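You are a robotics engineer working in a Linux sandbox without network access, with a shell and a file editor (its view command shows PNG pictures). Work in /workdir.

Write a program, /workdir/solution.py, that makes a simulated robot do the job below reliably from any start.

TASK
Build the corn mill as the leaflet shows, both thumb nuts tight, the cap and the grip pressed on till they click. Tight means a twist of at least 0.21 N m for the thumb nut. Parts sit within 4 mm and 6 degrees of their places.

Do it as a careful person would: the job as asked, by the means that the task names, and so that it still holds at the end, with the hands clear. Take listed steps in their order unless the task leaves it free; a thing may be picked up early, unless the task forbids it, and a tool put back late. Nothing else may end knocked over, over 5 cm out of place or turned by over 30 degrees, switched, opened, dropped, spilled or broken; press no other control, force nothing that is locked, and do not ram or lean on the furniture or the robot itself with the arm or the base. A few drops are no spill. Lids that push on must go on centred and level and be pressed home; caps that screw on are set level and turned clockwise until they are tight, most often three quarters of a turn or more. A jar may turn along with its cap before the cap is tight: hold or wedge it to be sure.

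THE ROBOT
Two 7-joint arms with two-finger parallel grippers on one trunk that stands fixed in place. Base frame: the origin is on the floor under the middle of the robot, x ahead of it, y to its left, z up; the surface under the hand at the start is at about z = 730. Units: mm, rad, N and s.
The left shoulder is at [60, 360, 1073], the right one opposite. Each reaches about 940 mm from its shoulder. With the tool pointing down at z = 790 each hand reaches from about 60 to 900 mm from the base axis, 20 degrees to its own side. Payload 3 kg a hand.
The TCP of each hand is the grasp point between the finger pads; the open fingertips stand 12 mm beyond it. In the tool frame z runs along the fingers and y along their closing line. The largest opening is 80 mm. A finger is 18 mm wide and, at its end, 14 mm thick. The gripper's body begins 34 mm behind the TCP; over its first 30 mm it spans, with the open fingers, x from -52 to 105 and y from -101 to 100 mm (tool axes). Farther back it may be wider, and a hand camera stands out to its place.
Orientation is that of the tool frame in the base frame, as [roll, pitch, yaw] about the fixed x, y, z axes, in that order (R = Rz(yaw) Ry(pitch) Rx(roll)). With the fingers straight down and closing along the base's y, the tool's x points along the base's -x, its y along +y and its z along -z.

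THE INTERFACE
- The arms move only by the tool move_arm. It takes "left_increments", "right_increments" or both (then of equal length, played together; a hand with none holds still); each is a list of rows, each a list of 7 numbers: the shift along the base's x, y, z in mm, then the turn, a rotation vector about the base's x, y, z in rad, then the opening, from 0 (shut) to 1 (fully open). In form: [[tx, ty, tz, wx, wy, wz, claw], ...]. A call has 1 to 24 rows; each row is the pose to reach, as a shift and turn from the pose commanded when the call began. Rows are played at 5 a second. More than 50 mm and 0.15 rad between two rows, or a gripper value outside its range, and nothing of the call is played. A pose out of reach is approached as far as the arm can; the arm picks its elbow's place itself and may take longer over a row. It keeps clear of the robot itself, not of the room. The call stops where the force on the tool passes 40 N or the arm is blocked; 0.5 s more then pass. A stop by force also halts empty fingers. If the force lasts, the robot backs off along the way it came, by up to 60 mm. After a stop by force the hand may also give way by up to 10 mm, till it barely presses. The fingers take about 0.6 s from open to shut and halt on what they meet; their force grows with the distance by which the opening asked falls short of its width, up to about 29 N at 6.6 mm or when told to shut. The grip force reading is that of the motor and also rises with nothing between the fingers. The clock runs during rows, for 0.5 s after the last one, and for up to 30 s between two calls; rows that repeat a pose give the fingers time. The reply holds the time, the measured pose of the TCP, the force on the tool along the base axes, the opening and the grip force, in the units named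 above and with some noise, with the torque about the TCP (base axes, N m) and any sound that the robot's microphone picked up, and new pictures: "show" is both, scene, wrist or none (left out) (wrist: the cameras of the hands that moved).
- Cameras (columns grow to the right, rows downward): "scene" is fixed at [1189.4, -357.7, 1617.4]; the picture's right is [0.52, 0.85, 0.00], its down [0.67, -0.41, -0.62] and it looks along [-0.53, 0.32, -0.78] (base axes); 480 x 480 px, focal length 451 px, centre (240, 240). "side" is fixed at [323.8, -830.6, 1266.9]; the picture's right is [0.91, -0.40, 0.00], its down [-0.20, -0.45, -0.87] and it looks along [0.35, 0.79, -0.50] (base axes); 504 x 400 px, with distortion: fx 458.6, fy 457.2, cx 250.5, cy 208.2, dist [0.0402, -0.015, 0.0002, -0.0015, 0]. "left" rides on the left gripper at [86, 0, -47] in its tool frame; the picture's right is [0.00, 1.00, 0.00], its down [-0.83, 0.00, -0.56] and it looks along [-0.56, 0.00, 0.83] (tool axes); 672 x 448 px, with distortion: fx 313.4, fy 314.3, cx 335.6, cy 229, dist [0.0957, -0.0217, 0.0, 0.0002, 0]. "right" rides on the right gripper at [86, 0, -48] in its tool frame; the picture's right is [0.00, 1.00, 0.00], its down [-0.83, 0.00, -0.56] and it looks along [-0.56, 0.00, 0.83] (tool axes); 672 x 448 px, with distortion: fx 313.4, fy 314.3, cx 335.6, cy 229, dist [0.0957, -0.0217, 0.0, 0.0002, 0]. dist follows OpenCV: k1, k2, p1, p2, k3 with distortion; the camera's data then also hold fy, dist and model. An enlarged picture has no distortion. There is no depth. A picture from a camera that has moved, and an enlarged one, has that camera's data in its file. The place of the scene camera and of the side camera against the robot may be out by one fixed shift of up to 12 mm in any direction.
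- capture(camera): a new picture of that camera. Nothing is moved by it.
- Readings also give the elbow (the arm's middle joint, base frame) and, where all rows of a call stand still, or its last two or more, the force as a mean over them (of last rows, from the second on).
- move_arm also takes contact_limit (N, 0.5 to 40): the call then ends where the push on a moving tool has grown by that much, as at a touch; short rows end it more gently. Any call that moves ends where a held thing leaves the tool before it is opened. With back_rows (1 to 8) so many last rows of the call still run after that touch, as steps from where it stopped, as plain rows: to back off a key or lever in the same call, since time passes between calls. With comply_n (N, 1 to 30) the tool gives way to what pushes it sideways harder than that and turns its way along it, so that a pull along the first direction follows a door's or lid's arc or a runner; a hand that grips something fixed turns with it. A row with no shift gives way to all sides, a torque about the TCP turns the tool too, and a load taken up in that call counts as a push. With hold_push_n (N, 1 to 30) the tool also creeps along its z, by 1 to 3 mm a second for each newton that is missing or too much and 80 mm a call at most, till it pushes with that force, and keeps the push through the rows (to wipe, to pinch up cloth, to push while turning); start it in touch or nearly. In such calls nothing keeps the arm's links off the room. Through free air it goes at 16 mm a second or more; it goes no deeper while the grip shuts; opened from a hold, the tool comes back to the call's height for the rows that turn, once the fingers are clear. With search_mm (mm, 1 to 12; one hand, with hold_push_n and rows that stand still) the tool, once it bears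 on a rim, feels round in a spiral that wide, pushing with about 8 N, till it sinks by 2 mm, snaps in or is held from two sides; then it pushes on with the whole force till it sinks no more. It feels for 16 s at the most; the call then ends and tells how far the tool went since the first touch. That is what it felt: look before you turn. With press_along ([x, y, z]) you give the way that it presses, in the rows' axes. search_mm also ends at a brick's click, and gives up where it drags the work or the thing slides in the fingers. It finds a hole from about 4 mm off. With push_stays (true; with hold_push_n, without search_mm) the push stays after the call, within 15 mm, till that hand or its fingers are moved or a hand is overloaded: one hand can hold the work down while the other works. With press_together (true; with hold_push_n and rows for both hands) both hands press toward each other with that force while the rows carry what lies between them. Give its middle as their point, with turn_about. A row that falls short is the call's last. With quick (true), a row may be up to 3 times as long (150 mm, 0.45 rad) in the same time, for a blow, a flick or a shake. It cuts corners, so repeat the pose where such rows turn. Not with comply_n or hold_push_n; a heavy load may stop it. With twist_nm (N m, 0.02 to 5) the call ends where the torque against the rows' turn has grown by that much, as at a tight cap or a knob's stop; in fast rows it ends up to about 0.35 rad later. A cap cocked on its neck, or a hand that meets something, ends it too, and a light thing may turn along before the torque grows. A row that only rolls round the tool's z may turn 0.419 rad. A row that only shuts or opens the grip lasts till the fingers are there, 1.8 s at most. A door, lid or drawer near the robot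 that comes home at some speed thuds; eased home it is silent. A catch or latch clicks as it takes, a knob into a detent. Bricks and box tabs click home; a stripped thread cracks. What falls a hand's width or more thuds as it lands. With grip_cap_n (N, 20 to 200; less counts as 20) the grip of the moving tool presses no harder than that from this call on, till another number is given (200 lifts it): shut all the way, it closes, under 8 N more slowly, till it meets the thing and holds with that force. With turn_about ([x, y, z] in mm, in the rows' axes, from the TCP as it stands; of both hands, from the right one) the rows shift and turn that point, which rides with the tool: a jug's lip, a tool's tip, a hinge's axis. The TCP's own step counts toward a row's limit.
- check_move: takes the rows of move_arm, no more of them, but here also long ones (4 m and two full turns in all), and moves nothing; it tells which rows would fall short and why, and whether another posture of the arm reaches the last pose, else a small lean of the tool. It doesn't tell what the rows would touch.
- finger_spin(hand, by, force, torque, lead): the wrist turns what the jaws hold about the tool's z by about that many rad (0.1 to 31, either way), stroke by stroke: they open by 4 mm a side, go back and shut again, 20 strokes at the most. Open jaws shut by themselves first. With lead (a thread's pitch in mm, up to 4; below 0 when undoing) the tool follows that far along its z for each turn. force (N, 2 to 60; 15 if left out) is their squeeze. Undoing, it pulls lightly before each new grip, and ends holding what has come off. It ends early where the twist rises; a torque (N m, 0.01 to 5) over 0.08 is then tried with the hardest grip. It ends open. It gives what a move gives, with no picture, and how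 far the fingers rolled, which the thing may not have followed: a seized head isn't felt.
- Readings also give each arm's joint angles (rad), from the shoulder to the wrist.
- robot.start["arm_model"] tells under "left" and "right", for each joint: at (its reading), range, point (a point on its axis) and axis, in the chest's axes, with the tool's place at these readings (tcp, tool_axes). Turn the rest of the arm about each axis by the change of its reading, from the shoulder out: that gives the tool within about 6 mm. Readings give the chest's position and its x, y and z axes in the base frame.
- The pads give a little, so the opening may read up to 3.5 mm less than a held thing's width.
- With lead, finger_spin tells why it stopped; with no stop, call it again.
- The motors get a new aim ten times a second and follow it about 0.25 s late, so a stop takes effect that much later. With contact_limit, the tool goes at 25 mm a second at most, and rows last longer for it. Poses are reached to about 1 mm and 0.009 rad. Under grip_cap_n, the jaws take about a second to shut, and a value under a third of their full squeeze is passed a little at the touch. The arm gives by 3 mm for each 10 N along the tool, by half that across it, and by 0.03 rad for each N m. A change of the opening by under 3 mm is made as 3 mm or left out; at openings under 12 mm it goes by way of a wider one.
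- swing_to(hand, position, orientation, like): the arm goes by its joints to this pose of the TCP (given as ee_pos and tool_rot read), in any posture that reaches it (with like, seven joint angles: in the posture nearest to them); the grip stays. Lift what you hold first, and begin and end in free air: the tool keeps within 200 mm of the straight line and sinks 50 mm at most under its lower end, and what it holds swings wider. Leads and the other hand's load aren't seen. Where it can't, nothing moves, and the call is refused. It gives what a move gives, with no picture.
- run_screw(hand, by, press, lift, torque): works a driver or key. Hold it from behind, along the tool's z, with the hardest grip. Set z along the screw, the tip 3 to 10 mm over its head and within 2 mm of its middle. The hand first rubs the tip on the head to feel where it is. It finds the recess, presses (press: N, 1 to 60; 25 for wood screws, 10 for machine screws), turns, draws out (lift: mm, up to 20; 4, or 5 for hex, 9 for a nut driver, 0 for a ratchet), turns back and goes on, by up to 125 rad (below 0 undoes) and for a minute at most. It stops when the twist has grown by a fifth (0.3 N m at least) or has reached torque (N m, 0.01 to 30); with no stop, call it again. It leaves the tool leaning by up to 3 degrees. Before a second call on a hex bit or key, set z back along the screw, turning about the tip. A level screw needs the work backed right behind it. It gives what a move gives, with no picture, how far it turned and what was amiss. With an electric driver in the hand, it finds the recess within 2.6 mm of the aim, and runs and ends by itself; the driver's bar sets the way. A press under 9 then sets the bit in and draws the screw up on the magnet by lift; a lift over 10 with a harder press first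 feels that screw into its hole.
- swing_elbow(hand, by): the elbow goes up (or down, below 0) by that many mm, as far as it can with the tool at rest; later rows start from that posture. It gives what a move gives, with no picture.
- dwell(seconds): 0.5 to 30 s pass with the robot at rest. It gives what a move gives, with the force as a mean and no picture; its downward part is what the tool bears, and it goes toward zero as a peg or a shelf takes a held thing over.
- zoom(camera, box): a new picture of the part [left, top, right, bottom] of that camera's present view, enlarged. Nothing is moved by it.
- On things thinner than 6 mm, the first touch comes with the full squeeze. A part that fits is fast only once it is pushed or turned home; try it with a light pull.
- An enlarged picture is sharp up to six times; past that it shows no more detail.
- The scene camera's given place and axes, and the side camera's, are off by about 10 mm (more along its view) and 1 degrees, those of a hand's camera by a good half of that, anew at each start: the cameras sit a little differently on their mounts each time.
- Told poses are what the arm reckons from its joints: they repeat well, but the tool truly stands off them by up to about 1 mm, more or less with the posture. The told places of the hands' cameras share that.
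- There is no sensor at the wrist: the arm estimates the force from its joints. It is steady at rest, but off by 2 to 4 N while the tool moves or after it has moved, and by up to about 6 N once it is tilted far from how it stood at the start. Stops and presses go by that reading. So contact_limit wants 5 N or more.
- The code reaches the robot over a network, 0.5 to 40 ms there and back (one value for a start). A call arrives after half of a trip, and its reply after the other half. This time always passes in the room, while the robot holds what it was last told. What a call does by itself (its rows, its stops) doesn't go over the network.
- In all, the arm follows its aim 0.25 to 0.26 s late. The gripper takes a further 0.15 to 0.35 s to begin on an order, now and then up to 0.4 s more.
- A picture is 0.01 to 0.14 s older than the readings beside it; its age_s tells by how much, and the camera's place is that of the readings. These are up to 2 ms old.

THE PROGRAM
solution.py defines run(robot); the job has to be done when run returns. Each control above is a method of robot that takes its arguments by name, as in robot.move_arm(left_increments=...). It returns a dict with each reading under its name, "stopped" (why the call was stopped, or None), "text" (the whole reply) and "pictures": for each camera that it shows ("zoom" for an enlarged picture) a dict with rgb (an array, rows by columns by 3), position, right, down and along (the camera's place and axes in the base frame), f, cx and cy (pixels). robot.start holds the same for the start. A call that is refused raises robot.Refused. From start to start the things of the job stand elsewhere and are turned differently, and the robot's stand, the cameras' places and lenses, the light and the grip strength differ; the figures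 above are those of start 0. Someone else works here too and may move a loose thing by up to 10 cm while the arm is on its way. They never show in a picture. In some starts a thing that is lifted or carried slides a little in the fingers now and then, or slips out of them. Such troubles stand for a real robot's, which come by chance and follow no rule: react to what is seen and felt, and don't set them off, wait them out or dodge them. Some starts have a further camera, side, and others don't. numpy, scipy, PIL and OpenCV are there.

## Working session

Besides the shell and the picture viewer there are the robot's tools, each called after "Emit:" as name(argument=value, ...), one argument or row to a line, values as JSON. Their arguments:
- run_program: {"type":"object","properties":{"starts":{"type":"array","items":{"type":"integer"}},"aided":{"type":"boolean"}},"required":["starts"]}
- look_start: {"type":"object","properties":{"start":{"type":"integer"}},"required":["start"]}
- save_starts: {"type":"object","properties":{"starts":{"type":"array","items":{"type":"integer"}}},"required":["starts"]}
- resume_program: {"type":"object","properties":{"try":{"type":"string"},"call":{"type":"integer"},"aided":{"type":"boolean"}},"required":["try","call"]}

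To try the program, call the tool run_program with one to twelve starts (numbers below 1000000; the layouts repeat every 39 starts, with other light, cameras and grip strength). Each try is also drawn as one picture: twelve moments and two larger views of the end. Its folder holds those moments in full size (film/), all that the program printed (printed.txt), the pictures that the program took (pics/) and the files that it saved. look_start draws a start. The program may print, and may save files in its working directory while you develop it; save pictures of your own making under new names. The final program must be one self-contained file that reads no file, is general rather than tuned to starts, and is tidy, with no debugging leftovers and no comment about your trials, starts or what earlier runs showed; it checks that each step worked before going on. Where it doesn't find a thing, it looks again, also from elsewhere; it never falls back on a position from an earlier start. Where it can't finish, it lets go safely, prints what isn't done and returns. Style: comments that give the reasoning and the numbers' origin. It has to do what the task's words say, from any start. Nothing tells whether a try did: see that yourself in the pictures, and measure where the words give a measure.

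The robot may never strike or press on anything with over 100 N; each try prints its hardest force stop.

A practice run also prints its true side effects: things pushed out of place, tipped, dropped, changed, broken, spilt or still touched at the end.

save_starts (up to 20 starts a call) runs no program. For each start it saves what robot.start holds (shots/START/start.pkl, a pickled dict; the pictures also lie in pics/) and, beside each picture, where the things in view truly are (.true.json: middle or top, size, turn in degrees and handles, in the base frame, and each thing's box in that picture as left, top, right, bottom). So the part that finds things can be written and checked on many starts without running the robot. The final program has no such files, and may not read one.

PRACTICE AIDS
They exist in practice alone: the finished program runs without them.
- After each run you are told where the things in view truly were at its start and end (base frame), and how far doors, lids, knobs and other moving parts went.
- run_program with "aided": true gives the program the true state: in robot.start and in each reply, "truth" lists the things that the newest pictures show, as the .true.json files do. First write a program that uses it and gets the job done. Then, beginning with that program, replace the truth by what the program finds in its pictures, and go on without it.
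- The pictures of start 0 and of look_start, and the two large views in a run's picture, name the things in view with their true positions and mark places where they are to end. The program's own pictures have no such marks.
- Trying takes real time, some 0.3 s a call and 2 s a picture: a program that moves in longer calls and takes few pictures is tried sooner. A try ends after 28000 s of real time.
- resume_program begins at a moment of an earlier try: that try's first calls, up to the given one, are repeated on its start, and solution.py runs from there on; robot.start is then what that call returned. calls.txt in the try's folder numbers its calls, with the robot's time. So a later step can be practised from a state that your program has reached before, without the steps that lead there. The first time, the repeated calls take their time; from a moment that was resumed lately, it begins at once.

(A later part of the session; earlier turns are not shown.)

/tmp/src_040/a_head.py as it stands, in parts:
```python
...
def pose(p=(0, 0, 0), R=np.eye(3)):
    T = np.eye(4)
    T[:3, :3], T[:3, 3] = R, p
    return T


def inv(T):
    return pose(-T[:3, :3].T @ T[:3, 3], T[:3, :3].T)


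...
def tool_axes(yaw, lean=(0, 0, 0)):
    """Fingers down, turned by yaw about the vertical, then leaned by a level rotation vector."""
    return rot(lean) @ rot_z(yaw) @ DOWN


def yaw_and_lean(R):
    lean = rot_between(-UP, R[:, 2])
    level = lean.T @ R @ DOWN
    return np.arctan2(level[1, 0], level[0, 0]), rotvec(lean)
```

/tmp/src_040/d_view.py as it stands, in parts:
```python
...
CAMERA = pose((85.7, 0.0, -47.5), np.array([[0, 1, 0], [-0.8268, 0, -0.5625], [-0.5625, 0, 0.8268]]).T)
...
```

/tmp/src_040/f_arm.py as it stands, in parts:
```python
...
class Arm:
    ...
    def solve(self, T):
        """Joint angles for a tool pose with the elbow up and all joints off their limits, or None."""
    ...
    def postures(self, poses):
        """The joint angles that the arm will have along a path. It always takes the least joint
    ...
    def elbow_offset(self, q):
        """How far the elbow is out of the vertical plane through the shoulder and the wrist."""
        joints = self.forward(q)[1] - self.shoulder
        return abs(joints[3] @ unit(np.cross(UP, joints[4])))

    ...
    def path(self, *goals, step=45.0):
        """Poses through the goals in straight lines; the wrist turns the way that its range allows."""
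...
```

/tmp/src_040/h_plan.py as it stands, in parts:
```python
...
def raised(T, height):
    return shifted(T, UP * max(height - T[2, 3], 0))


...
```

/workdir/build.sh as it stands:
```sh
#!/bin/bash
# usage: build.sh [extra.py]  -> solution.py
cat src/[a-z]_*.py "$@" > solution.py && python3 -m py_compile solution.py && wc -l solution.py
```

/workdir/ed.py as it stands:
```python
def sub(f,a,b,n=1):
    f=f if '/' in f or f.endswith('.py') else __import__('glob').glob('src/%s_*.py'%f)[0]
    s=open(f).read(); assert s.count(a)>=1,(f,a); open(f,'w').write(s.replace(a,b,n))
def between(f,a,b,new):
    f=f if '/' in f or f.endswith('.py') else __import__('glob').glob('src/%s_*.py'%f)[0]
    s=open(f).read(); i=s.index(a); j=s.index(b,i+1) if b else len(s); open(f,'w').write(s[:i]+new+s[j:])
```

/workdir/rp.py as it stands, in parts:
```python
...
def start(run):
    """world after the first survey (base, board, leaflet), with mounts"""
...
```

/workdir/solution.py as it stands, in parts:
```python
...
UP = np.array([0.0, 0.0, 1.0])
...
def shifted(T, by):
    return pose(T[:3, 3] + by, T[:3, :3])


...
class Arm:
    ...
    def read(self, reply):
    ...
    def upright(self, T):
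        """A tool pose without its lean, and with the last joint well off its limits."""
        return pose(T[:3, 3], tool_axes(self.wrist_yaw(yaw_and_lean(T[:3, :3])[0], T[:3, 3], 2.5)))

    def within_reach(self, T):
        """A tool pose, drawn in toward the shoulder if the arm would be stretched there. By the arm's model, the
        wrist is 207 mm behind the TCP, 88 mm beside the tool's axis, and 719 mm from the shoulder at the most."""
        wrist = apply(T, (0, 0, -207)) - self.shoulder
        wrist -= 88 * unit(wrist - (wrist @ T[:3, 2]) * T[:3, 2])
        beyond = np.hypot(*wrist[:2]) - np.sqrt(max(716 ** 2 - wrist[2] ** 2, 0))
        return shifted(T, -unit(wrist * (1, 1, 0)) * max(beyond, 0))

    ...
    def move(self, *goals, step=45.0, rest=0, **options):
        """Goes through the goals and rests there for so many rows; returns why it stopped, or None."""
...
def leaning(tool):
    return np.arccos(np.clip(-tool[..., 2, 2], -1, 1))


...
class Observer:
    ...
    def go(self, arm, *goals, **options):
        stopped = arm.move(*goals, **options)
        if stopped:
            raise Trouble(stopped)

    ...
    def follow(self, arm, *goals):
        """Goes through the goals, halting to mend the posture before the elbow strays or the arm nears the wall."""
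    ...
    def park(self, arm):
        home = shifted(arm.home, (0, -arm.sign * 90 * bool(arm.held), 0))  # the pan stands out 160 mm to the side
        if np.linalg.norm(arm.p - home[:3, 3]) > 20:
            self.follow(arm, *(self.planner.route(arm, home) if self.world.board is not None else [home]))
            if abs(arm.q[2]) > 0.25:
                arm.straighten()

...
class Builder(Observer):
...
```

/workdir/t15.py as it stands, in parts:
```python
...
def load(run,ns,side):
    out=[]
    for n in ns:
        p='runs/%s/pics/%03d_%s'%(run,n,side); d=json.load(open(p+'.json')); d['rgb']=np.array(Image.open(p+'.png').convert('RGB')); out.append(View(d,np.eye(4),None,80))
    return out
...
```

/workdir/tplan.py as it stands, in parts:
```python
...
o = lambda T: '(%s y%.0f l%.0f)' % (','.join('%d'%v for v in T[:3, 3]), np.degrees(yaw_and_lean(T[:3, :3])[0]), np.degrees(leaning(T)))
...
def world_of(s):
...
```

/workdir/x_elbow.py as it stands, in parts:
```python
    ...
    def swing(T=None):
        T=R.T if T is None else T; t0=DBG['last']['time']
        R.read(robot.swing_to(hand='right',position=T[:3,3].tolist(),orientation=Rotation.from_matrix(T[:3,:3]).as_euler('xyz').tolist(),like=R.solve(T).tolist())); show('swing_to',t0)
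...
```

```bash
cd /workdir; ls runs/040_start562; ls runs/040_start562/pics | tail -12; cat runs/040_start562/printed.txt | head -20; sed -n 270,445p src/i_build.py
```

```text
calls.txt
film
film.png
pics
printed.txt
solution.py
378_zoom.json
378_zoom.png
379_zoom.json
379_zoom.png
380_zoom.json
380_zoom.png
382_zoom.json
382_zoom.png
385_zoom.json
385_zoom.png
388_zoom.json
388_zoom.png
Trouble: the left arm falls short
Trouble: the left arm falls short
Trouble: the left arm falls short
Trouble: the left arm falls short
Trouble: the left arm falls short
Trouble: the left arm falls short
Trouble: the left arm falls short
Trouble: the left arm falls short
Trouble: the left arm falls short
Trouble: the left arm falls short
Not built in: grip
given up after 8 tries: the left arm falls short
        x, y, turn = {"nut1": (-STUD_X, 0, 0), "nut2": (STUD_X, 0, 0), "crank": (0, 0, -np.pi / 2),
                      "grip": (0, -PIN_X, 0)}.get(name, (0, 0, 0))
        if name == "grip" and "crank" in world.built:  # wherever that has turned to
            x, y, _ = apply(inv(world.poses["base"]) @ world.poses["crank"], (PIN_X, 0, 0))
        return world.poses["base"] @ pose((x, y, height or STEPS[name].home), rot_z(turn))

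    def goal(self, name):
        return self.seat(name, STEPS[name].free)

    def height(self, T):
        return T[2, 3] - self.world.poses["base"][2, 3]

    # Taking a part and letting it go

    def sighting(self, name, part, tool):
        """A pose with the tool's axes from which the camera sees all of the part."""
        shape = shape_of(name)
        along = apply(inv(tool), apply(part, shape.middle))[2]
        return backed(tool, max(40.0, 55 + 0.6 * min(shape.radius, 85) - along))

    def pick(self, plan):
        """Takes a part. Returns False, with empty fingers, if it lies otherwise than the plan assumed."""
        world, name, arm = self.world, plan.name, plan.arm
        self.last_plan, (grasp, _, width, arm.opening, _) = plan, plan.grasp
        self.travel(arm, self.sighting(name, plan.pick, plan.pick @ grasp))
        self.look_at_loose(arm, name)
        part = nearest_spin(name, world.poses[name], plan.pick)
        tool = part @ grasp
        change = inv(plan.pick @ grasp) @ tool
        if np.linalg.norm(change[:3, 3]) > 8 or np.linalg.norm(rotvec(change[:3, :3])) > 0.08:
            return False
        if arm.move(backed(tool, 30), tool, contact_limit=10, rest=1) and np.linalg.norm(arm.p - tool[:3, 3]) > 2.5:
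            raise Trouble(f"the hand met something on its way to the {name}")
        self.settle(arm, tool)
        arm.set_opening(0)
        if arm.gap <= 0.5:
            world.doubt(name)
            raise Trouble(f"the fingers closed on nothing where the {name} was seen")
        if not width - 4.5 < arm.gap < width + 2.5:
            raise Trouble(f"the fingers closed to {arm.gap:.1f} mm on the {name}")
        # After a trouble it goes back to where it lay; but not into the mill, if it had stuck there.
        stuck = part[2, 3] > BOARD_Z + 30 and name != "shaft"
        spot = next(self.planner.spots(name), [part])[0] if stuck else part
        self.last_plan = plan._replace(pick=nearest_spin(name, spot, part))
        del world.poses[name]
        arm.held, arm.hold, arm.held_width = name, inv(grasp), arm.gap
        if arm.move(shifted(arm.T, 35 * UP), contact_limit=25):  # no part weighs more than 10 N
            world.poses[name], arm.held = part, None
            raise Trouble(f"the {name} is stuck")
        return True

    def release(self, arm):
        """Opens the fingers and draws the hand up till its camera sees the part."""
        name, T = arm.held, arm.T @ arm.hold
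        self.world.poses[name], arm.held = T, None
        arm.set_opening(arm.gap + SPARE)
        rise = np.linalg.norm((self.sighting(name, T, arm.T) - arm.T)[:3, 3])
        self.go(arm, shifted(arm.T, UP * rise), step=25.0, rest=1)

    def set_down(self, arm, spot):
        """Lets the held part down at a place till it touches, and lets go."""
        name = arm.held
        self.travel(arm, shifted(spot, 25 * UP) @ inv(arm.hold))
        with contextlib.suppress(Trouble):  # unseen, it is put down by touch alone
            self.look_in_hand(arm)
        tool = nearest_spin(name, spot, arm.T @ arm.hold) @ inv(arm.hold)
        self.go(arm, shifted(tool, 12 * UP), rest=1)
        arm.move(shifted(tool, -4 * UP), contact_limit=TOUCH)
        self.release(arm)

    def plan_in_turn(self, name, T):
        """The plan for a part at T as it will be when the parts before it are in the mill."""
        later = copy.copy(self.world)
        later.poses = dict(later.poses, **{part: self.seat(part) for part in itertools.takewhile(name.__ne__, STEPS)})
        return Planner(later, self.arms, margin=4.0).plan(name, T, self.goal(name))

    def plan_aside(self, name):
        """The plan that lays a part where it can be built in from, or at least nearer to upright."""
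        T, second = self.world.poses[name], None
        spots = list(self.planner.spots(name))
        for (_, settled), plan in zip(spots, self.planner.plans(name, T, [spot for spot, _ in spots])):
            if plan and self.plan_in_turn(name, settled):
                return plan
            if plan and tilt(settled) < tilt(T) + 5:
                second = second or plan
        return second

    def plan_room(self, name):
        """The plan that lays a part aside, or else its nearest neighbour, which may be what blocks it."""
        world = self.world
        loose = [other for other in world.poses if other not in (name, "shaft", *world.built)]
        gaps = world.room(apply(world.poses[name], shape_of(name).hull),
                          [(shape_of(other), world.poses[other]) for other in loose])
        near = [other for gap, other in sorted(zip(gaps.min(1), loose)) if gap < 60]
        return next(filter(None, map(self.plan_aside, [name, *near])), None)

    def lay_aside(self, plan):
        if self.pick(plan):
            self.set_down(plan.arm, plan.place)
            if tilt(plan.place) > 6:
                self.inspect(plan.name)

    def make_reachable(self, name):
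        """Lays a part aside while there is room, if the growing mill would get in the hand's way."""
        for _ in range(5):
            T = self.world.poses.get(name)
            if T is None or np.linalg.norm((T - self.world.poses["base"])[:2, 3]) > 280 or self.plan_in_turn(name, T):
                return
            plan = self.plan_room(name)
            if plan:
                self.lay_aside(plan)
            else:
                self.inspect(name)

    def fetch(self, name):
        """Takes a part for the mill, by way of other places if it has to be turned first. Returns the plan."""
        if name not in self.world.poses:
            raise Trouble(f"the {name} is not found")
        look = tilt(self.world.poses[name]) > 6
        for _ in range(7):
            if look:
                self.inspect(name)
            before = self.world.poses[name]
            plan = self.planner.plan(name, before, self.goal(name))
            if plan and self.pick(plan):
                return plan
            aside = not plan and self.plan_room(name)
            if aside:
                self.lay_aside(aside)
            elif look and not plan:
                break
            look = not (plan or aside) or tilt(self.world.poses[name]) > tilt(before) + 30
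        self.world.doubt(name)
        raise Trouble(f"there is no way to take the {name}")

    # Putting it in

    def receiver(self, name):
        """The shape and the pose of what takes a part."""
        onto = STEPS[name].onto
        foot = shifted(self.seat(name), -UP * STEPS[name].home)
        return SHAPES[onto], self.world.poses.get(onto, foot)

    def lookout(self, arm, tool):
        """The free pose near tool from which the camera sees most of the receiver, past the held part."""
        onto, best = STEPS[arm.held].onto, (-1.0, tool)
        shape, T = self.receiver(arm.held)
        if leaning(tool) > 0.45:  # a camera that looks from the side cannot tell how far off a thing is
            tool = arm.upright(tool)
        # The bridge hides both posts unless it is turned across them.
        for x, y, turn in itertools.product((0, -25, -50), (0, -45, 45), (-0.6, 0.6) if onto == "posts" else (0,)):
            P = shifted(turned(tool, rot_z(turn), tool[:3, 3]), tool[:3, :3] @ (x, y, 0) * (1, 1, 0))
            P = self.planner.clear(arm, P)
            merit = share_shown(arm.lens_at(P), shape, T, self.hiding(arm, onto, "base", tool=P))
            merit *= 1 - np.linalg.norm(P[:3, 3] - tool[:3, 3]) / 350
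            if merit > best[0] and arm.solve(P) is not None:
                best = (merit, P)
        return best[1]

    def look_at_mill(self, arm):
        """Measures the base, then the receiver. Returns the pose in which the held part meets it."""
        world, name = self.world, arm.held
        onto = STEPS[name].onto
        T, base_seen = self.look_at(arm, SHAPES["base"], [world.poses["base"]], self.hiding(arm, "base"),
                                    spread=(1.5, 1.5, 0.5, 1e-4, 1e-4, 0.01))
        if base_seen > SEEN:
            world.move_mill(T)
        shape, expected = self.receiver(name)
        turns = (0, 0.07, -0.07, 0.14, -0.14) if onto == "crank" else (0,)
        starts = [expected @ pose(R=rot_z(turn)) for turn in turns]
        T, seen = self.look_at(arm, shape, starts, self.hiding(arm, onto, "base"), pivot=np.zeros(3),
                               spread=PLAY.get(onto, (1, 1, 0.3, 1e-3, 1e-3, 1e-4)))
        if seen < SEEN:  # little shows of some receivers; then it has to do that the rest of the mill is in place
            if onto == "crank" or base_seen < 0.6 and not any(self.is_seen(arm, part) for part in world.built[:-4:-1]):
                raise Trouble(f"the {onto} is not where it was")
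            T = expected
```

```bash
cd /workdir; cat src/h_plan.py; cat rp.py; cat zm.py
```

```text
# ----------------------------------------------------------------------------------------------
# Planning: how to hold a part and which way to go, clear of everything that was seen
# ----------------------------------------------------------------------------------------------

# Where each part is pinched: the width there, that place's x and y on the part (the pan and the
# hopper are too wide for the jaws and are taken by the wall), and how far down the fingertips go.
# Those of the bridge stay high, since the shaft comes up through it toward the palm.
PINCH = {"pan": (3, 0, 79.5, 10), "bed": (26, 0, 0, 24), "runner": (54, 0, 0, 24), "hopper": (2, 0, 62, 44.2),
         "shaft": (12, 0, 0, 116), "bridge": (32, 0, 0, 3), "nut": (28.6, 0, 0, 4), "bush": (31, 0, 0, 9.5),
         "crank": (29, 0, 0, 3), "cap": (24, 0, 0, 4), "grip": (24, 0, 0, 20)}
BY_THE_WALL = ("pan", "hopper")
# Upside down, their walls are out of reach: the pan is then pinched from its hole to its side, the hopper by its neck.
OVERTURNED = {"pan": (59.4, 0, 52.3, 18), "hopper": (63, 0, 0, 17)}
PITCHES = np.radians([12, 24, 36, 45, 54, 63, 76, 90, 104, 117, 126, 135, 144, 162, 180])
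SPARE = 22.0  # by how much the jaws open wider than the part
ROOM = 18.0  # the clearance wanted on the way
STEEPEST = 1.15  # rad: how far the tool may lean
LEAN_COST = (0.8, 1.8)  # for each rad, in taking a part and in placing it
CEILING = 1110.0
# Close over the ground the hand can tip a part by 75 degrees only, and the part's weight has to do the rest.
# These are the turns about its x and y at which a fallen part may be let go, each with the one that it falls into.
# The last ones only get it out of a tight place.
TOPPLES = {"pan": [((17, 0), (0, 0)), ((74, 0), (0, 0)), ((180, 0), (180, 0))],
           "hopper": [((17, 0), (0, 0)), ((92, 0), (53, 0)), ((180, 0), (180, 0))],
           "crank": [((17, 0), (0, 0)), ((-17, 0), (0, 0)), ((90, 0), (90, 0)), ((-90, 0), (-90, 0)),
                     ((0, -90), (90, 0))]}
TOPPLE = [((17, 0), (0, 0)), ((90, 0), (90, 0)), ((107, 0), (90, 0)), ((180, 0), (180, 0))]  # for the other parts

# T is the tool's pose in the part's frame. Putting the part down is planned with that pose unrolled.
Grasp = collections.namedtuple("Grasp", "T unrolled width opening cost")
Plan = collections.namedtuple("Plan", "cost name arm grasp pick place")


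def pinches(name, T, aside):
    """The places to pinch a part at: the pose of the pads' middle, the width there, and a cost.
    A part that is only to be laid aside offers more of them."""
    fallen, top = tilt(T) > 30, shape_of(name).hull[:, 2].max()
    pinch, pitches = PINCH[kind(name)], [0] if name in BY_THE_WALL and tilt(T) < 10 else [0, *PITCHES, *-PITCHES]
    if name in OVERTURNED and tilt(T) > 100:
        pinch, top, pitches = OVERTURNED[name], OVERTURNED[name][3], [pitch for pitch in pitches if abs(pitch) > 2]
    places = [(*pinch, turn, 0) for turn in ((0, np.pi) if name in ("crank", *BY_THE_WALL) else (0,))]
    if aside and name == "crank":  # by its pin
        places += [(10, PIN_X, 0, 14, turn, 0.5) for turn in np.arange(8) * np.pi / 4]
    if aside and name == "bridge":  # deeper; also off its middle, which weighs on the pads' friction, up to its rests
        places = [(32, x, 0, 1, 0, (x / 22) ** 2) for x in (0, -16, 16, -28, 28, -40, 40)]
    for (width, x, y, tips, turn, cost), pitch in itertools.product(places, pitches):
        # The pad's foremost corner reaches to tips, or nearly to the top of a part that is taken from its foot's side.
        corner = 8 * abs(np.cos(pitch)) + 9 * abs(np.sin(pitch))
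        height = tips + corner if abs(pitch) < 1.6 else top - 1.5 - corner
        # Pitched, the pads have only their corners on the thin bridge.
        cost += 8 * pitch ** 2 * (name == "bridge")
        yield pose((x, y, height), tool_axes(turn) @ rot((0, pitch, 0))), width, cost
    if fallen and aside and kind(name) in SMALL:  # end to end
        for turn in (np.pi / 2, -np.pi / 2):
            yield pose((0, 0, top / 2), rot((0, np.pi / 2, 0)) @ tool_axes(turn)), top, 0.3


def grasps(name, T, goal):
    """All ways to hold a part. On a lying one the fingers may have to stay back, to keep off the ground.
    A bridge beyond the upright tool's reach is taken with the tool rolled. The jaws then open little,
    so that the lower finger clears the board while the upper one gets over half of the bridge's side."""
    aside = goal[2, 3] < BOARD_Z + 10
    rolls = np.radians([0, 5, -5, 8, -8, 11, -11, 13, -13] if name == "bridge" and aside else [0])
    for (pads, width, cost), roll in itertools.product(pinches(name, T, aside), rolls):
        for back in (0, 3, 7) if tilt(T) > 30 else (0, 3) if 0 < abs(roll) < 0.1 else (0,):
            tool = backed(pads, 4 + back)  # the pads' middle is 4 mm beyond the TCP
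            yield Grasp(turned(tool, rot((roll, 0, 0)), pads[:3, 3]), tool, width,
                        min(width + (12 if roll else SPARE), 80.0), cost + back / 5 + 6 * abs(roll))


def spins(name, T, count=24):
    """The poses in which a part looks the same as in T."""
    if name == "crank":
        return [T]
    if name == "bridge":
        return [T, T @ pose(R=rot_z(np.pi))]
    steepest = np.arctan2(T[2, 1], T[2, 0])  # starting from here, one of them has a level closing line
    return [T @ pose(R=rot_z(steepest + 2 * np.pi * k / count)) for k in range(count)]


def nearest_spin(name, T, like):
    """Of the poses in which a part looks the same as in T, the one that is most like another."""
    if shape_of(name).round:
        return pose(T[:3, 3], rot_between(like[:3, 2], T[:3, 2]) @ like[:3, :3])
    return max(spins(name, T), key=lambda spin: spin[:3, 0] @ like[:3, 0])


def backed(T, distance):
    return T @ pose((0, 0, -distance))


def leaning(tool):
    return np.arccos(np.clip(-tool[..., 2, 2], -1, 1))


def raised(T, height):
    return shifted(T, UP * max(height - T[2, 3], 0))


def finger_points(gap):
    points = FINGER_POINTS + (0, gap / 2, 0)
    return np.vstack([points, points * (-1, -1, 1)])


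class Planner:
    def __init__(self, world, arms, margin=0.0):
        self.world, self.arms = world, arms
        self.margin = margin  # the room to spare round the things, in taking a part
        self.shunned = []  # (arm, tool pose) of plans that went wrong

    def gaps(self, arm, points, *but, radii=0.0, margin=0.0):
        """The least distance of the points from each thing, the parked hand, the ground and the room's sides."""
        world = self.world
        things = world.things(*but) + [(HAND, other.home) for other in self.arms if other is not arm]
        side = points[:, 1] - world.board[1, 3]
        counter = np.maximum(TABLE_HALF + 20 + side, points[:, 2] - COUNTER_Z)
        rows = np.vstack([world.room(points, things, 35 + 1.5 * np.max(radii)) - margin,
                          points[:, 2] - world.ground(points), TABLE_HALF + 8 - side, counter])
        return (rows - radii).min(1)

    def link_gaps(self, arm, q, *but, margin=0.0):
        """The same for an arm's links."""
        balls, radii = arm.links(q)
        return self.gaps(arm, balls, *but, radii=radii, margin=margin)

    def cost(self, arm, name, part, grasp, placing):
        """How tight it is for the open hand to come to a part, or to leave it upward; infinite where it cannot."""
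        T = part @ (grasp.unrolled if placing else grasp.T)
        way, margin = (UP, 0.0) if placing else (-T[:3, 2], self.margin)
        if leaning(T) > STEEPEST or (HAND_POINTS @ T[2, :3]).min() + T[2, 3] < TABLE_Z:
            return np.inf
        hand = apply(T, HAND_POINTS)
        fingers = apply(T, finger_points(grasp.width + SPARE if placing else grasp.opening))
        own = shape_of(name).distance(apply(inv(part), hand)).min()
        # The fingers' place is known best, so a millimetre counts double for them.
        gaps = np.r_[own, self.gaps(arm, np.r_[hand, hand + 40 * way], name, margin=margin) - 2,
                     2 * self.gaps(arm, np.r_[fingers, fingers + 20 * way], name, margin=margin / 2)]
        q = arm.solve(T) if gaps.min() > 0.3 else None
        q_back = None if q is None else arm.solve(shifted(T, 50 * way))
        if q_back is None:
            return np.inf
        # The posture is known roughly only, so the links want more room to spare.
        links = np.minimum(*(self.link_gaps(arm, each, name, margin=3 * margin) for each in (q, q_back)))
        if links.min() < 5:
            return np.inf
        twist = wrap(yaw_and_lean(T[:3, :3])[0] - arm.azimuth(T[:3, 3]))
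        failures = sum(other is arm and np.linalg.norm((P - T)[:3] / (0.5, 0.5, 0.5, 40)) < 1
                       for other, P in self.shunned)
        return (np.exp(-gaps / 7).sum() + np.exp((8 - links) / 12).sum() + np.exp((0.72 - q[3]) / 0.12)
                + 0.03 * twist ** 2 + 2 * failures + LEAN_COST[placing] * leaning(T))

    def best_spin(self, arm, name, parts, grasp, placing):
        return min(((self.cost(arm, name, part, grasp, placing), part) for part in parts), key=lambda pair: pair[0])

    def plans(self, name, T, goals):
        """For each goal, the arm and the grasp that suit a part best both at T and there, or None."""
        picks, starts = {}, spins(name, T)
        for goal in goals:
            ends, candidates, best = spins(name, goal), [], None
            for grasp in grasps(name, T, goal):
                leans = leaning(np.array(starts) @ grasp.T).min(), leaning(np.array(ends) @ grasp.unrolled).min()
                for arm in self.arms if max(leans) < STEEPEST else ():
                    cost = grasp.cost + max(0, -arm.sign * (T[1, 3] - goal[1, 3])) / 200  # rather not across the mill
                    candidates.append((cost + np.dot(LEAN_COST, leans), cost, arm, grasp))
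            for least, cost, arm, grasp in sorted(candidates, key=lambda candidate: candidate[0]):
                if best and least + 0.4 > best.cost:
                    break
                key = arm.side, grasp.T.tobytes()
                if key not in picks:
                    picks[key] = self.best_spin(arm, name, starts, grasp, False)
                picking, pick = picks[key]
                if cost + picking < (best.cost if best else np.inf):
                    placing, place = self.best_spin(arm, name, ends, grasp, True)
                    if cost + picking + placing < (best.cost if best else np.inf):
                        best = Plan(cost + picking + placing, name, arm, grasp, pick, place)
            yield best

    def plan(self, name, T, goal):
        return next(self.plans(name, T, [goal]))

    def spots(self, name):
        """Free places for a part on the table in front of the board, the best first: the pose in which
        it is let go, and the one into which it then falls."""
        world, shape = self.world, shape_of(name)
        ways = [((0, 0), (0, 0))] + (TOPPLES.get(name, TOPPLE) if tilt(world.poses[name]) > 30 else [])
        if name == "shaft":  # it does not stand by itself
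            ways = [((90, 0), (90, 0))]
        for tips in ways:
            found, tipped = [], any(tips[0])
            turns = range(2, 10 if tipped else 3)
            for x, y, turn in itertools.product((-225, -250, -285), range(-300, 301, 50), turns):
                T, settled = (world.resting(shape, rot_z(turn * np.pi / 4) @ rot(np.radians([*tip, 0])),
                                            apply(world.board, (x, y, 0))) for tip in tips)
                room = world.room(apply(T, shape.hull), world.things(name)).min()
                if room > 30 and T[0, 3] > 370:  # nearer to the trunk the arms are cramped
                    far = np.linalg.norm(T[:2, 3] - world.poses[name][:2, 3])
                    found.append((far / 5 - min(room, 90), T, settled))
            for _, T, settled in sorted(found, key=lambda entry: entry[0])[:40 if tipped else 8]:
                yield T, settled

    def room(self, arm, T):
        """The clearance of a hand at a pose, with what it holds."""
        points = [HAND_POINTS, finger_points(arm.opening or arm.gap)]
        if arm.held:
            points.append(apply(arm.hold, np.r_[shape_of(arm.held).hull, shape_of(arm.held).skin]))
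        points = apply(T, np.vstack(points))
        # Any loose part may have been moved into the way unseen; the hopper is 50 mm high.
        room = min(self.gaps(arm, points, arm.held).min(), points[:, 2].min() - BOARD_Z - 40)
        q = arm.solve(T) if leaning(T) > 0.1 else None  # a leaning tool brings the wrist down to the mill's height
        if q is not None:
            balls, radii = arm.links(q)
            room = min(room, (self.world.room(balls, self.world.things(arm.held)) - radii).min())
        return room

    def clear(self, arm, T):
        """The lowest pose over T that has room, or else the one that has most."""
        best = (-np.inf, T)
        for height in np.arange(T[2, 3], max(CEILING, T[2, 3] + 1), 12.0):
            over = arm.within_reach(raised(T, height)) if height > T[2, 3] else T
            room = self.room(arm, over)
            if room > best[0] + 1:
                best = (room, over)
            if room > ROOM:
                break
        return best[1]

    def route(self, arm, goal):
        """Poses to go through: straight up till the hand is clear, across as low as can be, straight down."""
        start, end = self.clear(arm, arm.T), self.clear(arm, goal)
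        wanted = min(ROOM, self.room(arm, start), self.room(arm, end)) - 2
        best = (-np.inf, None)
        for height in [0, *np.arange(min(start[2, 3], end[2, 3]) + 40, CEILING, 40.0)]:
            A, B = (arm.within_reach(raised(T, height)) if height > T[2, 3] else T for T in (start, end))
            # Near the wall or the leaflet the hand may have to turn elsewhere than all along the way.
            inner = np.r_[0.5 * (A + B)[:2, 3] * (0.9, 0.7), max(A[2, 3], B[2, 3])]
            detour = [pose(inner, rot_z(arm.azimuth(inner) - arm.azimuth(T[:3, 3])) @ T[:3, :3]) for T in (A, B)]
            for via in ([], detour):
                way = [A, *via, B]
                room = min(self.room(arm, T) for T in [A, *arm.path(*way, step=25.0)[len(arm.path(A, step=25.0)):]])
                if room > best[0] + 1:
                    best = (room, way)
                if room > wanted:
                    return [*way, goal]
        return [*best[1], goal]


from dev import *
import json,time,sys
def pic(f):
    d=json.load(open(f[:-3]+'json')); d['rgb']=cv2.imread(f)[...,::-1].copy(); return d
def files(run): return [(int(f.split('/')[-1][:3]),f.split('_')[-1][:-4],f) for f in sorted(glob.glob(f'runs/{run}/pics/*.png')) if '/000_' not in f]
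def start(run):
    """world after the first survey (base, board, leaflet), with mounts"""
    fs=[e for e in files(run) if e[1]!='zoom']; W=World(); cam={}; views=[]; places=[]
    for side,own in (('left',fs[:7]),('right',fs[7:14])):
        vs=[View(pic(f),np.eye(4),None,80.) for _,_,f in own]; m,feat=calibrate(vs); w=white_of(vs)
        for v in vs: v.set_mount(m); v.white=w
        cam[side]=[m,w]; views+=vs; places.append(feat)
    W.fixtures=[fit_leaflet(np.vstack(places))]; W.find('base',views)
    W.poses["base"] = pose(np.r_[W.poses["base"][:2, 3], BOARD_Z], rot_z(heading(W.poses["base"]))); W.find_board(views)
    return W,cam,views,fs
def refine(W,cam,fs):
    for side,own in (('left',fs[14:18]),('right',fs[18:22])):
        vs=[View(pic(f),*cam[side],80.) for _,_,f in own]
        T,seen=best_fit(SHAPES["base"], [W.poses["base"]], vs, W.things("base"), reach=4.0,spread=(5, 5, 0.01, 1e-4, 1e-4, 0.1), remount=True)
        W.poses['base']=T; cam[side][0]=vs[0].mount
def survey_views(cam,fs,a,b,gap=34.): return [View(pic(f),*cam[s],gap) for n,s,f in fs if a<=n<=b]
import sys,json,glob
from dev import *
run,a,b,cols,sc=sys.argv[1],int(sys.argv[2]),int(sys.argv[3]),int(sys.argv[4]),float(sys.argv[5]); ims=[]
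for f in sorted(glob.glob(f'runs/{run}/pics/*_zoom.png')):
    n=int(f.split('/')[-1][:3])
    if a<=n<=b:
        d=json.load(open(f[:-3]+'json')); ax=np.array([d['right'],d['down'],d['along']]).T
        T=pose(d['position'],ax)@inv(CAMERA)
        im=(255*(cv2.imread(f)/255.)**.7).astype(np.uint8)[::-1,::-1].copy(); im=cv2.resize(im,(672,448))
        cv2.putText(im,'%d %s'%(n,o(T) if 'o' in dir() else '(%d,%d,%d) y%.0f l%.0f'%(*T[:3,3],np.degrees(yaw_and_lean(T[:3,:3])[0]),np.degrees(leaning(T)))),(5,30),0,1,(0,255,255),2); ims.append(im)
print(len(ims)); montage(ims,cols,'m1.png',sc)
```

```bash
cd /workdir; cat tplan.py | head -40; cat > t562.py <<'E'
from dev import *
import json,pickle
for f in sorted(glob.glob('runs/040_start562/pics/*_zoom.json'))[-14:]:
    d=json.load(open(f)); ax=np.array([d['right'],d['down'],d['along']]).T
    T=pose(d['position'],ax)@inv(CAMERA); y,l=yaw_and_lean(T[:3,:3])
    print(f[-13:],T[:3,3].round(),'yaw',np.degrees(y).round(),'lean',np.degrees(l).round(), 'z',T[:3,2].round(2),'x',T[:3,0].round(2))
s=pickle.load(open(glob.glob('shots/*/start.pkl')[0],'rb'))
print(np.array(s['arm_model']['left']['range']))
E
python3 t562.py; grep -n "def yaw_and_lean" -A14 src/a_head.py; grep -n "def tool_axes" -A6 src/a_head.py; sed -n 320,347p runs/040_start562/calls.txt
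```

```text
from dev import *
import sys,time
o = lambda T: '(%s y%.0f l%.0f)' % (','.join('%d'%v for v in T[:3, 3]), np.degrees(yaw_and_lean(T[:3, :3])[0]), np.degrees(leaning(T)))
def show(p): return 'NONE' if not p else '%s %s %.1f %s>%s'%(p.name,p.arm.side[0],p.cost,o(p.pick@p.grasp.T),o(p.place@p.grasp.T))
def lgap(B,p):
    out=[]
    for T in (p.pick@p.grasp.T,p.place@p.grasp.unrolled):
        q=p.arm.solve(T); names=[n for n in B.world.poses if n!=p.name]+['leaflet','socket','hand','ground','wall','counter']
        g=B.planner.link_gaps(p.arm,q,p.name); k=g.argmin()
        if g[k]<25: out.append('LINK %s %s %d'%(p.name,names[k],g[k]))
    return out
def world_of(s):
    r=Rb(); r.start=pickle.load(open(f'shots/{s}/start.pkl','rb')); B=Builder(r); W=B.world; k=1
    bd=([t for t in truth(s) if 'board' in t['name']]+[dict(centre=np.add(t['centre'],(20,0,0)),yaw=0) for t in truth(s) if 'base' in t['name']])[0]; W.board=pose((*bd['centre'][:2],742),rot_z(np.radians(wrap(bd['yaw'],90))))
    for a,b,c in true_poses(s):
        if a=='nut':
            if k>2 or (k==2 and np.linalg.norm((W.poses['nut1']-b)[:2,3])<5): continue
            a+=str(k); k+=1
        if c>3:   # tilt direction: the one that lies best on the ground
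            sh=shape_of(a); m=apply(b,sh.middle); opts=[turned(b,rot(rot_z(t)[:,1]*np.radians(c)),m) for t in np.radians(np.arange(0,360,10))]
            b=min(opts,key=lambda T:abs((apply(T,np.r_[sh.hull,sh.skin])[:,2]-W.ground(apply(T,np.r_[sh.hull,sh.skin]))).min()))
        W.poses[a]=b
    lf=[t for t in truth(s) if 'leaflet' in t['name']]
    R=rot_z(-np.pi/2)@rot((np.radians(60),0,0)); W.fixtures=[(Shape(Box('paper',(-260,260),(0,300),(-260,0))),pose(W.board[:3,3]+(215,0,-12),R))]
    W.fixtures.append((SOCKET,W.poses['shaft']))
    for a in B.arms: a.home[1,3]=W.board[1,3]+a.sign*400; a.T=a.home; a.p=a.T[:3,3]; a.white=np.ones(3)
    return B
if __name__=='__main__':
  for s in map(int,sys.argv[1:]):
    B=world_of(s); W=B.world; t0=time.time(); out=[]
    for n in (reversed(STEPS) if __import__('os').environ.get('REV') else STEPS):
        for k in range(3):
            T=W.poses[n]
            if np.linalg.norm((T-W.poses['base'])[:2,3])>280 or B.plan_in_turn(n,T): break
            p=B.plan_room(n); out.append('early %s'%show(p))
            if not p: break
            out+=lgap(B,p); W.poses[p.name]=p.place
    for n in STEPS:
        for k in range(3):
            p=B.planner.plan(n,W.poses[n],B.goal(n))
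328_zoom.json [691.  -1. 967.] yaw 32.0 lean [-6. 10.  0.] z [-0.18 -0.11 -0.98] x [-0.83 -0.52  0.21]
329_zoom.json [691.  -1. 967.] yaw 32.0 lean [-6. 10.  0.] z [-0.18 -0.11 -0.98] x [-0.83 -0.52  0.21]
335_zoom.json [651. -24. 998.] yaw 32.0 lean [-6. 10.  0.] z [-0.17 -0.1  -0.98] x [-0.83 -0.52  0.2 ]
345_zoom.json [ 818. -298.  831.] yaw -8.0 lean [-0.  0.  0.] z [-0. -0. -1.] x [-0.99  0.15  0.  ]
348_zoom.json [ 861. -304.  812.] yaw 177.0 lean [ -1. -14.   0.] z [ 0.24 -0.01 -0.97] x [ 0.97 -0.05  0.25]
355_zoom.json [ 437. -326.  773.] yaw 0.0 lean [-0. 14.  0.] z [-0.25 -0.   -0.97] x [-0.97 -0.    0.25]
364_zoom.json [ 494. -315.  831.] yaw -167.0 lean [ 0. -0.  0.] z [ 0.  0. -1.] x [0.97 0.22 0.  ]
370_zoom.json [ 405. -326.  801.] yaw -180.0 lean [  0. -27.   0.] z [ 0.45  0.   -0.89] x [0.89 0.01 0.45]
378_zoom.json [599. -43. 992.] yaw -56.0 lean [ 0. -0.  0.] z [ 0.  0. -1.] x [-0.56  0.83  0.  ]
379_zoom.json [599. -43. 992.] yaw -56.0 lean [ 0. -0.  0.] z [ 0.  0. -1.] x [-0.56  0.83  0.  ]
380_zoom.json [598. -43. 992.] yaw -56.0 lean [ 0. -0.  0.] z [ 0.  0. -1.] x [-0.56  0.83  0.  ]
382_zoom.json [581. -20. 994.] yaw -57.0 lean [-53. -36.   0.] z [ 0.51 -0.74 -0.44] x [-0.23  0.37 -0.9 ]
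385_zoom.json [582. -19. 949.] yaw -57.0 lean [-53. -36.   0.] z [ 0.51 -0.74 -0.43] x [-0.22  0.38 -0.9 ]
388_zoom.json [ 582.  -19. 1009.] yaw -57.0 lean [-53. -36.   0.] z [ 0.51 -0.74 -0.43] x [-0.22  0.38 -0.9 ]
[[-2.86  2.86]
 [-1.73  1.73]
 [-2.86  2.86]
 [ 0.1   3.04]
 [-2.86  2.86]
 [-0.58  3.12]
 [-3.65  2.08]]
99:def yaw_and_lean(R):
100-    lean = rot_between(-UP, R[:, 2])
101-    level = lean.T @ R @ DOWN
102-    return np.arctan2(level[1, 0], level[0, 0]), rotvec(lean)
103-
104-
94:def tool_axes(yaw, lean=(0, 0, 0)):
95-    """Fingers down, turned by yaw about the vertical, then leaned by a level rotation vector."""
96-    return rot(lean) @ rot_z(yaw) @ DOWN
97-
98-
99-def yaw_and_lean(R):
100-    lean = rot_between(-UP, R[:, 2])
320 602.6 s move_arm
321 606.7 s move_arm
322 610.6 s move_arm
323 610.6 s zoom
324 615.4 s move_arm
325 617.8 s move_arm
326 619.2 s swing_to
327 623.4 s move_arm
328 626.9 s move_arm
329 626.9 s zoom
330 630.1 s move_arm
331 631.8 s move_arm
332 633.7 s move_arm
333 638.0 s move_arm
334 642.1 s move_arm
335 643.2 s move_arm
336 643.2 s zoom
337 643.2 s zoom
338 644.2 s zoom
339 648.0 s move_arm
340 648.0 s zoom
341 648.9 s move_arm
342 650.9 s move_arm
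343 650.9 s zoom
344 652.0 s move_arm
345 653.4 s move_arm
346 653.4 s zoom
347 655.1 s move_arm
```

View /workdir/runs/040_start562/film.png

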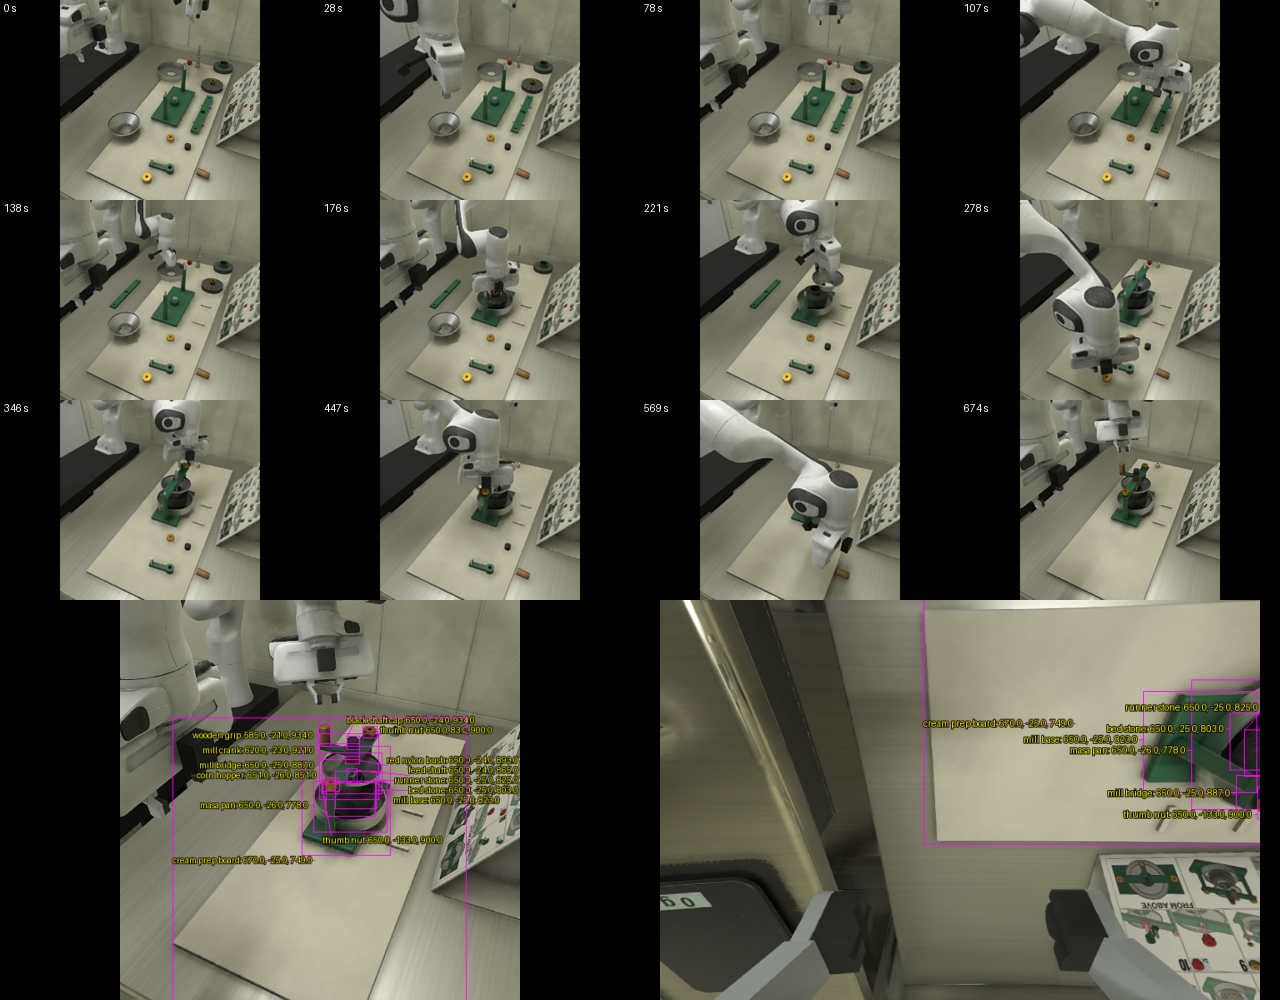

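```bash
cd /workdir; cat > t562.py <<'E'
from tplan import *
np.set_printoptions(precision=2,suppress=True,linewidth=160)
B=world_of(16); a=B.arms[0]
def at(T,q):
    a.T=T; a.p=T[:3,3]; a.q=q
def run(goals,label):
    ps=a.path(*goals); qs=list(a.postures(ps)); print(label)
    for T,q in list(zip(ps,qs))[::2]+[(ps[-1],qs[-1])]: print('  ',o(T),q,round(a.elbow_offset(q)))
    at(ps[-1],qs[-1])
r=np.radians
T=pose((405,-326,801),tool_axes(r(-180),r((0,-27,0))))
for b in B.arms: print(b.side,b.solve(T))
at(T,a.solve(T))
run([raised(T,990),pose((599,-43,992),tool_axes(r(-56)))],'to lookout')
q=a.solve(a.T); print(q); at(a.T,q)
run([pose((582,-19,1009),tool_axes(r(-57),r((-53,-36,0))))],'lean')
run([pose((582,-19,1009),tool_axes(r(-57)))],'up')
E
python3 t562.py; ls runs/040_start562/film
```

```text
left [ 1.17  0.98  0.    1.32 -0.65  0.76 -1.51]
right None
to lookout
   (405,-326,838 y-180 l27) [ 1.16  0.91  0.01  1.35 -0.64  0.8  -1.54] 2
   (405,-326,914 y-180 l27) [ 1.15  0.78  0.04  1.37 -0.61  0.89 -1.6 ] 4
   (405,-326,990 y-180 l27) [ 1.14  0.69  0.06  1.34 -0.57  1.01 -1.67] 6
   (426,-294,990 y-166 l24) [ 1.1   0.62  0.04  1.44 -0.5   0.95 -1.5 ] 4
   (448,-263,990 y-152 l21) [ 1.06  0.56  0.02  1.53 -0.43  0.91 -1.35] 2
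   (469,-231,990 y-139 l18) [ 1.01  0.52 -0.    1.6  -0.35  0.89 -1.2 ] 0
   (491,-200,990 y-125 l15) [ 0.98  0.48 -0.03  1.65 -0.26  0.87 -1.07] 2
   (512,-168,991 y-111 l12) [ 0.94  0.46 -0.05  1.68 -0.18  0.88 -0.94] 5
   (534,-137,991 y-97 l9) [ 0.9   0.44 -0.08  1.7  -0.1   0.9  -0.81] 7
   (555,-105,991 y-84 l6) [ 0.87  0.44 -0.12  1.7  -0.03  0.94 -0.68] 10
   (577,-74,991 y-70 l3) [ 0.84  0.44 -0.15  1.68  0.04  0.98 -0.54] 14
   (599,-43,992 y-56 l0) [ 0.81  0.46 -0.19  1.65  0.1   1.04 -0.39] 17
   (599,-43,992 y-56 l0) [ 0.81  0.46 -0.19  1.65  0.1   1.04 -0.39] 17
[ 0.64  0.45  0.    1.65  0.    1.04 -0.34]
lean
   (597,-40,993 y-56 l7) [ 0.62  0.38  0.02  1.79  0.05  0.86 -0.38] 1
   (593,-35,997 y-56 l21) [ 0.55  0.28  0.08  2.01  0.21  0.51 -0.53] 5
   (589,-29,1001 y-57 l36) [ 0.39  0.25  0.29  2.14  0.63  0.2  -0.93] 19
   (585,-24,1005 y-57 l50) [-0.1   0.36  0.88  2.07  1.59 -0.01 -1.96] 70
   (582,-19,1009 y-57 l64) [-0.1   0.29  0.76  2.08  2.33  0.29 -2.71] 51
   (582,-19,1009 y-57 l64) [-0.1   0.29  0.76  2.08  2.33  0.29 -2.71] 51
up
   (582,-19,1009 y-57 l57) [-0.12  0.32  0.84  2.04  2.12  0.12 -2.5 ] 61
   (582,-19,1009 y-57 l43) [ 0.01  0.23  0.71  2.21  0.91  0.08 -1.24] 40
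   (582,-19,1009 y-57 l28) [ 0.33  0.21  0.31  2.15  0.32  0.34 -0.66] 17
   (582,-19,1009 y-57 l14) [ 0.42  0.25  0.21  1.98  0.06  0.68 -0.42] 13
   (582,-19,1009 y-57 l0) [ 0.47  0.35  0.18  1.76 -0.07  1.03 -0.32] 13
   (582,-19,1009 y-57 l0) [ 0.47  0.35  0.18  1.76 -0.07  1.03 -0.32] 13
00_0s.png
01_28s.png
02_78s.png
03_107s.png
04_138s.png
05_176s.png
06_221s.png
07_278s.png
08_346s.png
09_447s.png
10_569s.png
11_674s.png
```

```bash
cd /workdir; cat > /tmp/e1.py <<'E'
from ed import sub
sub('f','''    def straighten(self):
        """Brings the elbow back into the arm's own plane. Raising it does that with the tool at rest, but
        not while the upper arm stands upright or leans back; then the arm goes by its joints."""
        angles, q = Rotation.from_matrix(self.T[:3, :3]).as_euler("xyz"), self.solve(self.T)
        with contextlib.suppress(self.robot.Refused):
            if q is not None and self.q[1] < 0.35:
                self.read(self.robot.swing_to(hand=self.side, position=self.p.tolist(), orientation=angles.tolist(),
                                              like=q.tolist()))
                return
        self.read(self.robot.swing_elbow(hand=self.side, by=150))
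''','''    def swing(self, T):
        """Goes by the joints to a tool pose, in the usual posture. Tells whether that could be done."""
        angles, q = Rotation.from_matrix(T[:3, :3]).as_euler("xyz"), self.solve(T)
        with contextlib.suppress(self.robot.Refused):
            if q is not None:
                self.read(self.robot.swing_to(hand=self.side, position=T[:3, 3].tolist(), orientation=angles.tolist(),
                                              like=q.tolist()))
                return True
        return False

    def straighten(self):
        """Brings the elbow back into the arm's own plane. Raising it does that with the tool at rest, but
        not while the upper arm stands upright or leans back; then the arm goes by its joints."""
        if not (self.q[1] < 0.35 and self.swing(self.T)):
            self.read(self.robot.swing_elbow(hand=self.side, by=150))

    def unwind(self):
        """Out of a steep lean the wrist may come turned over, and meet a limit before the tool is upright.
        Only a swing gets it back; as that may sink by 50 mm, the hand goes up first."""
        high = shifted(self.T, UP * max(self.home[2, 3] - self.p[2], 0))
        self.move(self.within_reach(high))
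        if not self.swing(self.within_reach(self.upright(high))):
            self.swing(self.home)
''')
sub('f','''                return f"the {self.side} arm falls short"
''','''                return FALLS_SHORT
''')
sub('f','''class Trouble(Exception):''','''FALLS_SHORT = "the arm falls short"


class Trouble(Exception):''')
sub('i','''            self.go(arm, *poses[:count], rest=int(count == len(poses)))
            poses = poses[count:]
''','''            stopped = arm.move(*poses[:count], rest=int(count == len(poses)))
            if stopped == FALLS_SHORT:
                arm.unwind()
            if stopped:
                raise Trouble(stopped)
            poses = poses[count:]
''')
E
PYTHONPATH=. python3 /tmp/e1.py; cat > z_wrist.py <<'E'


def run(robot):
    np.set_printoptions(precision=2, suppress=True, linewidth=160)
    B = Builder(robot)
    a = B.arms[0]
    r = np.radians
    a.home[1, 3] = 375
    B.arms[1].home[1, 3] = -425
    B.park(B.arms[1])
    def say(label):
        print(label, a.p.round(), np.degrees(leaning(a.T)).round(), a.q, round(a.elbow_offset(a.q)))
    for lean in ((-53, -36, 0), (-50, -40, 0), (-46, -45, 0)):
        try:
            B.follow(a, pose((599, -43, 992), tool_axes(r(-56))))
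            say("lookout")
            T = pose((582, -19, 1009), tool_axes(r(-57), r(lean)))
            B.follow(a, T); say("lean")
            a.move(shifted(T, -50 * UP)); a.move(T); say("back")
            B.follow(a, pose((582, -19, 1009), tool_axes(r(-57)))); say("upright")
        except Trouble as t:
            print("trouble", t); say("after")
    T = pose((582, -19, 1009), tool_axes(r(-57), r((-53, -36, 0))))
    B.follow(a, T); say("lean")
    a.unwind(); say("unwound")
    B.park(a); say("parked")
E
./build.sh z_wrist.py; sed -i 's/^        high = shifted(self.T, UP \* max(self.home\[2, 3\] - self.p\[2\], 0))/        print("unwind", self.p.round(), self.q)\n&/; s/^        if not self.swing(self.within_reach(self.upright(high))):/        print("up", self.p.round(), self.q)\n&/' solution.py; python3 -c "import solution"
```

```text
2210 solution.py
```

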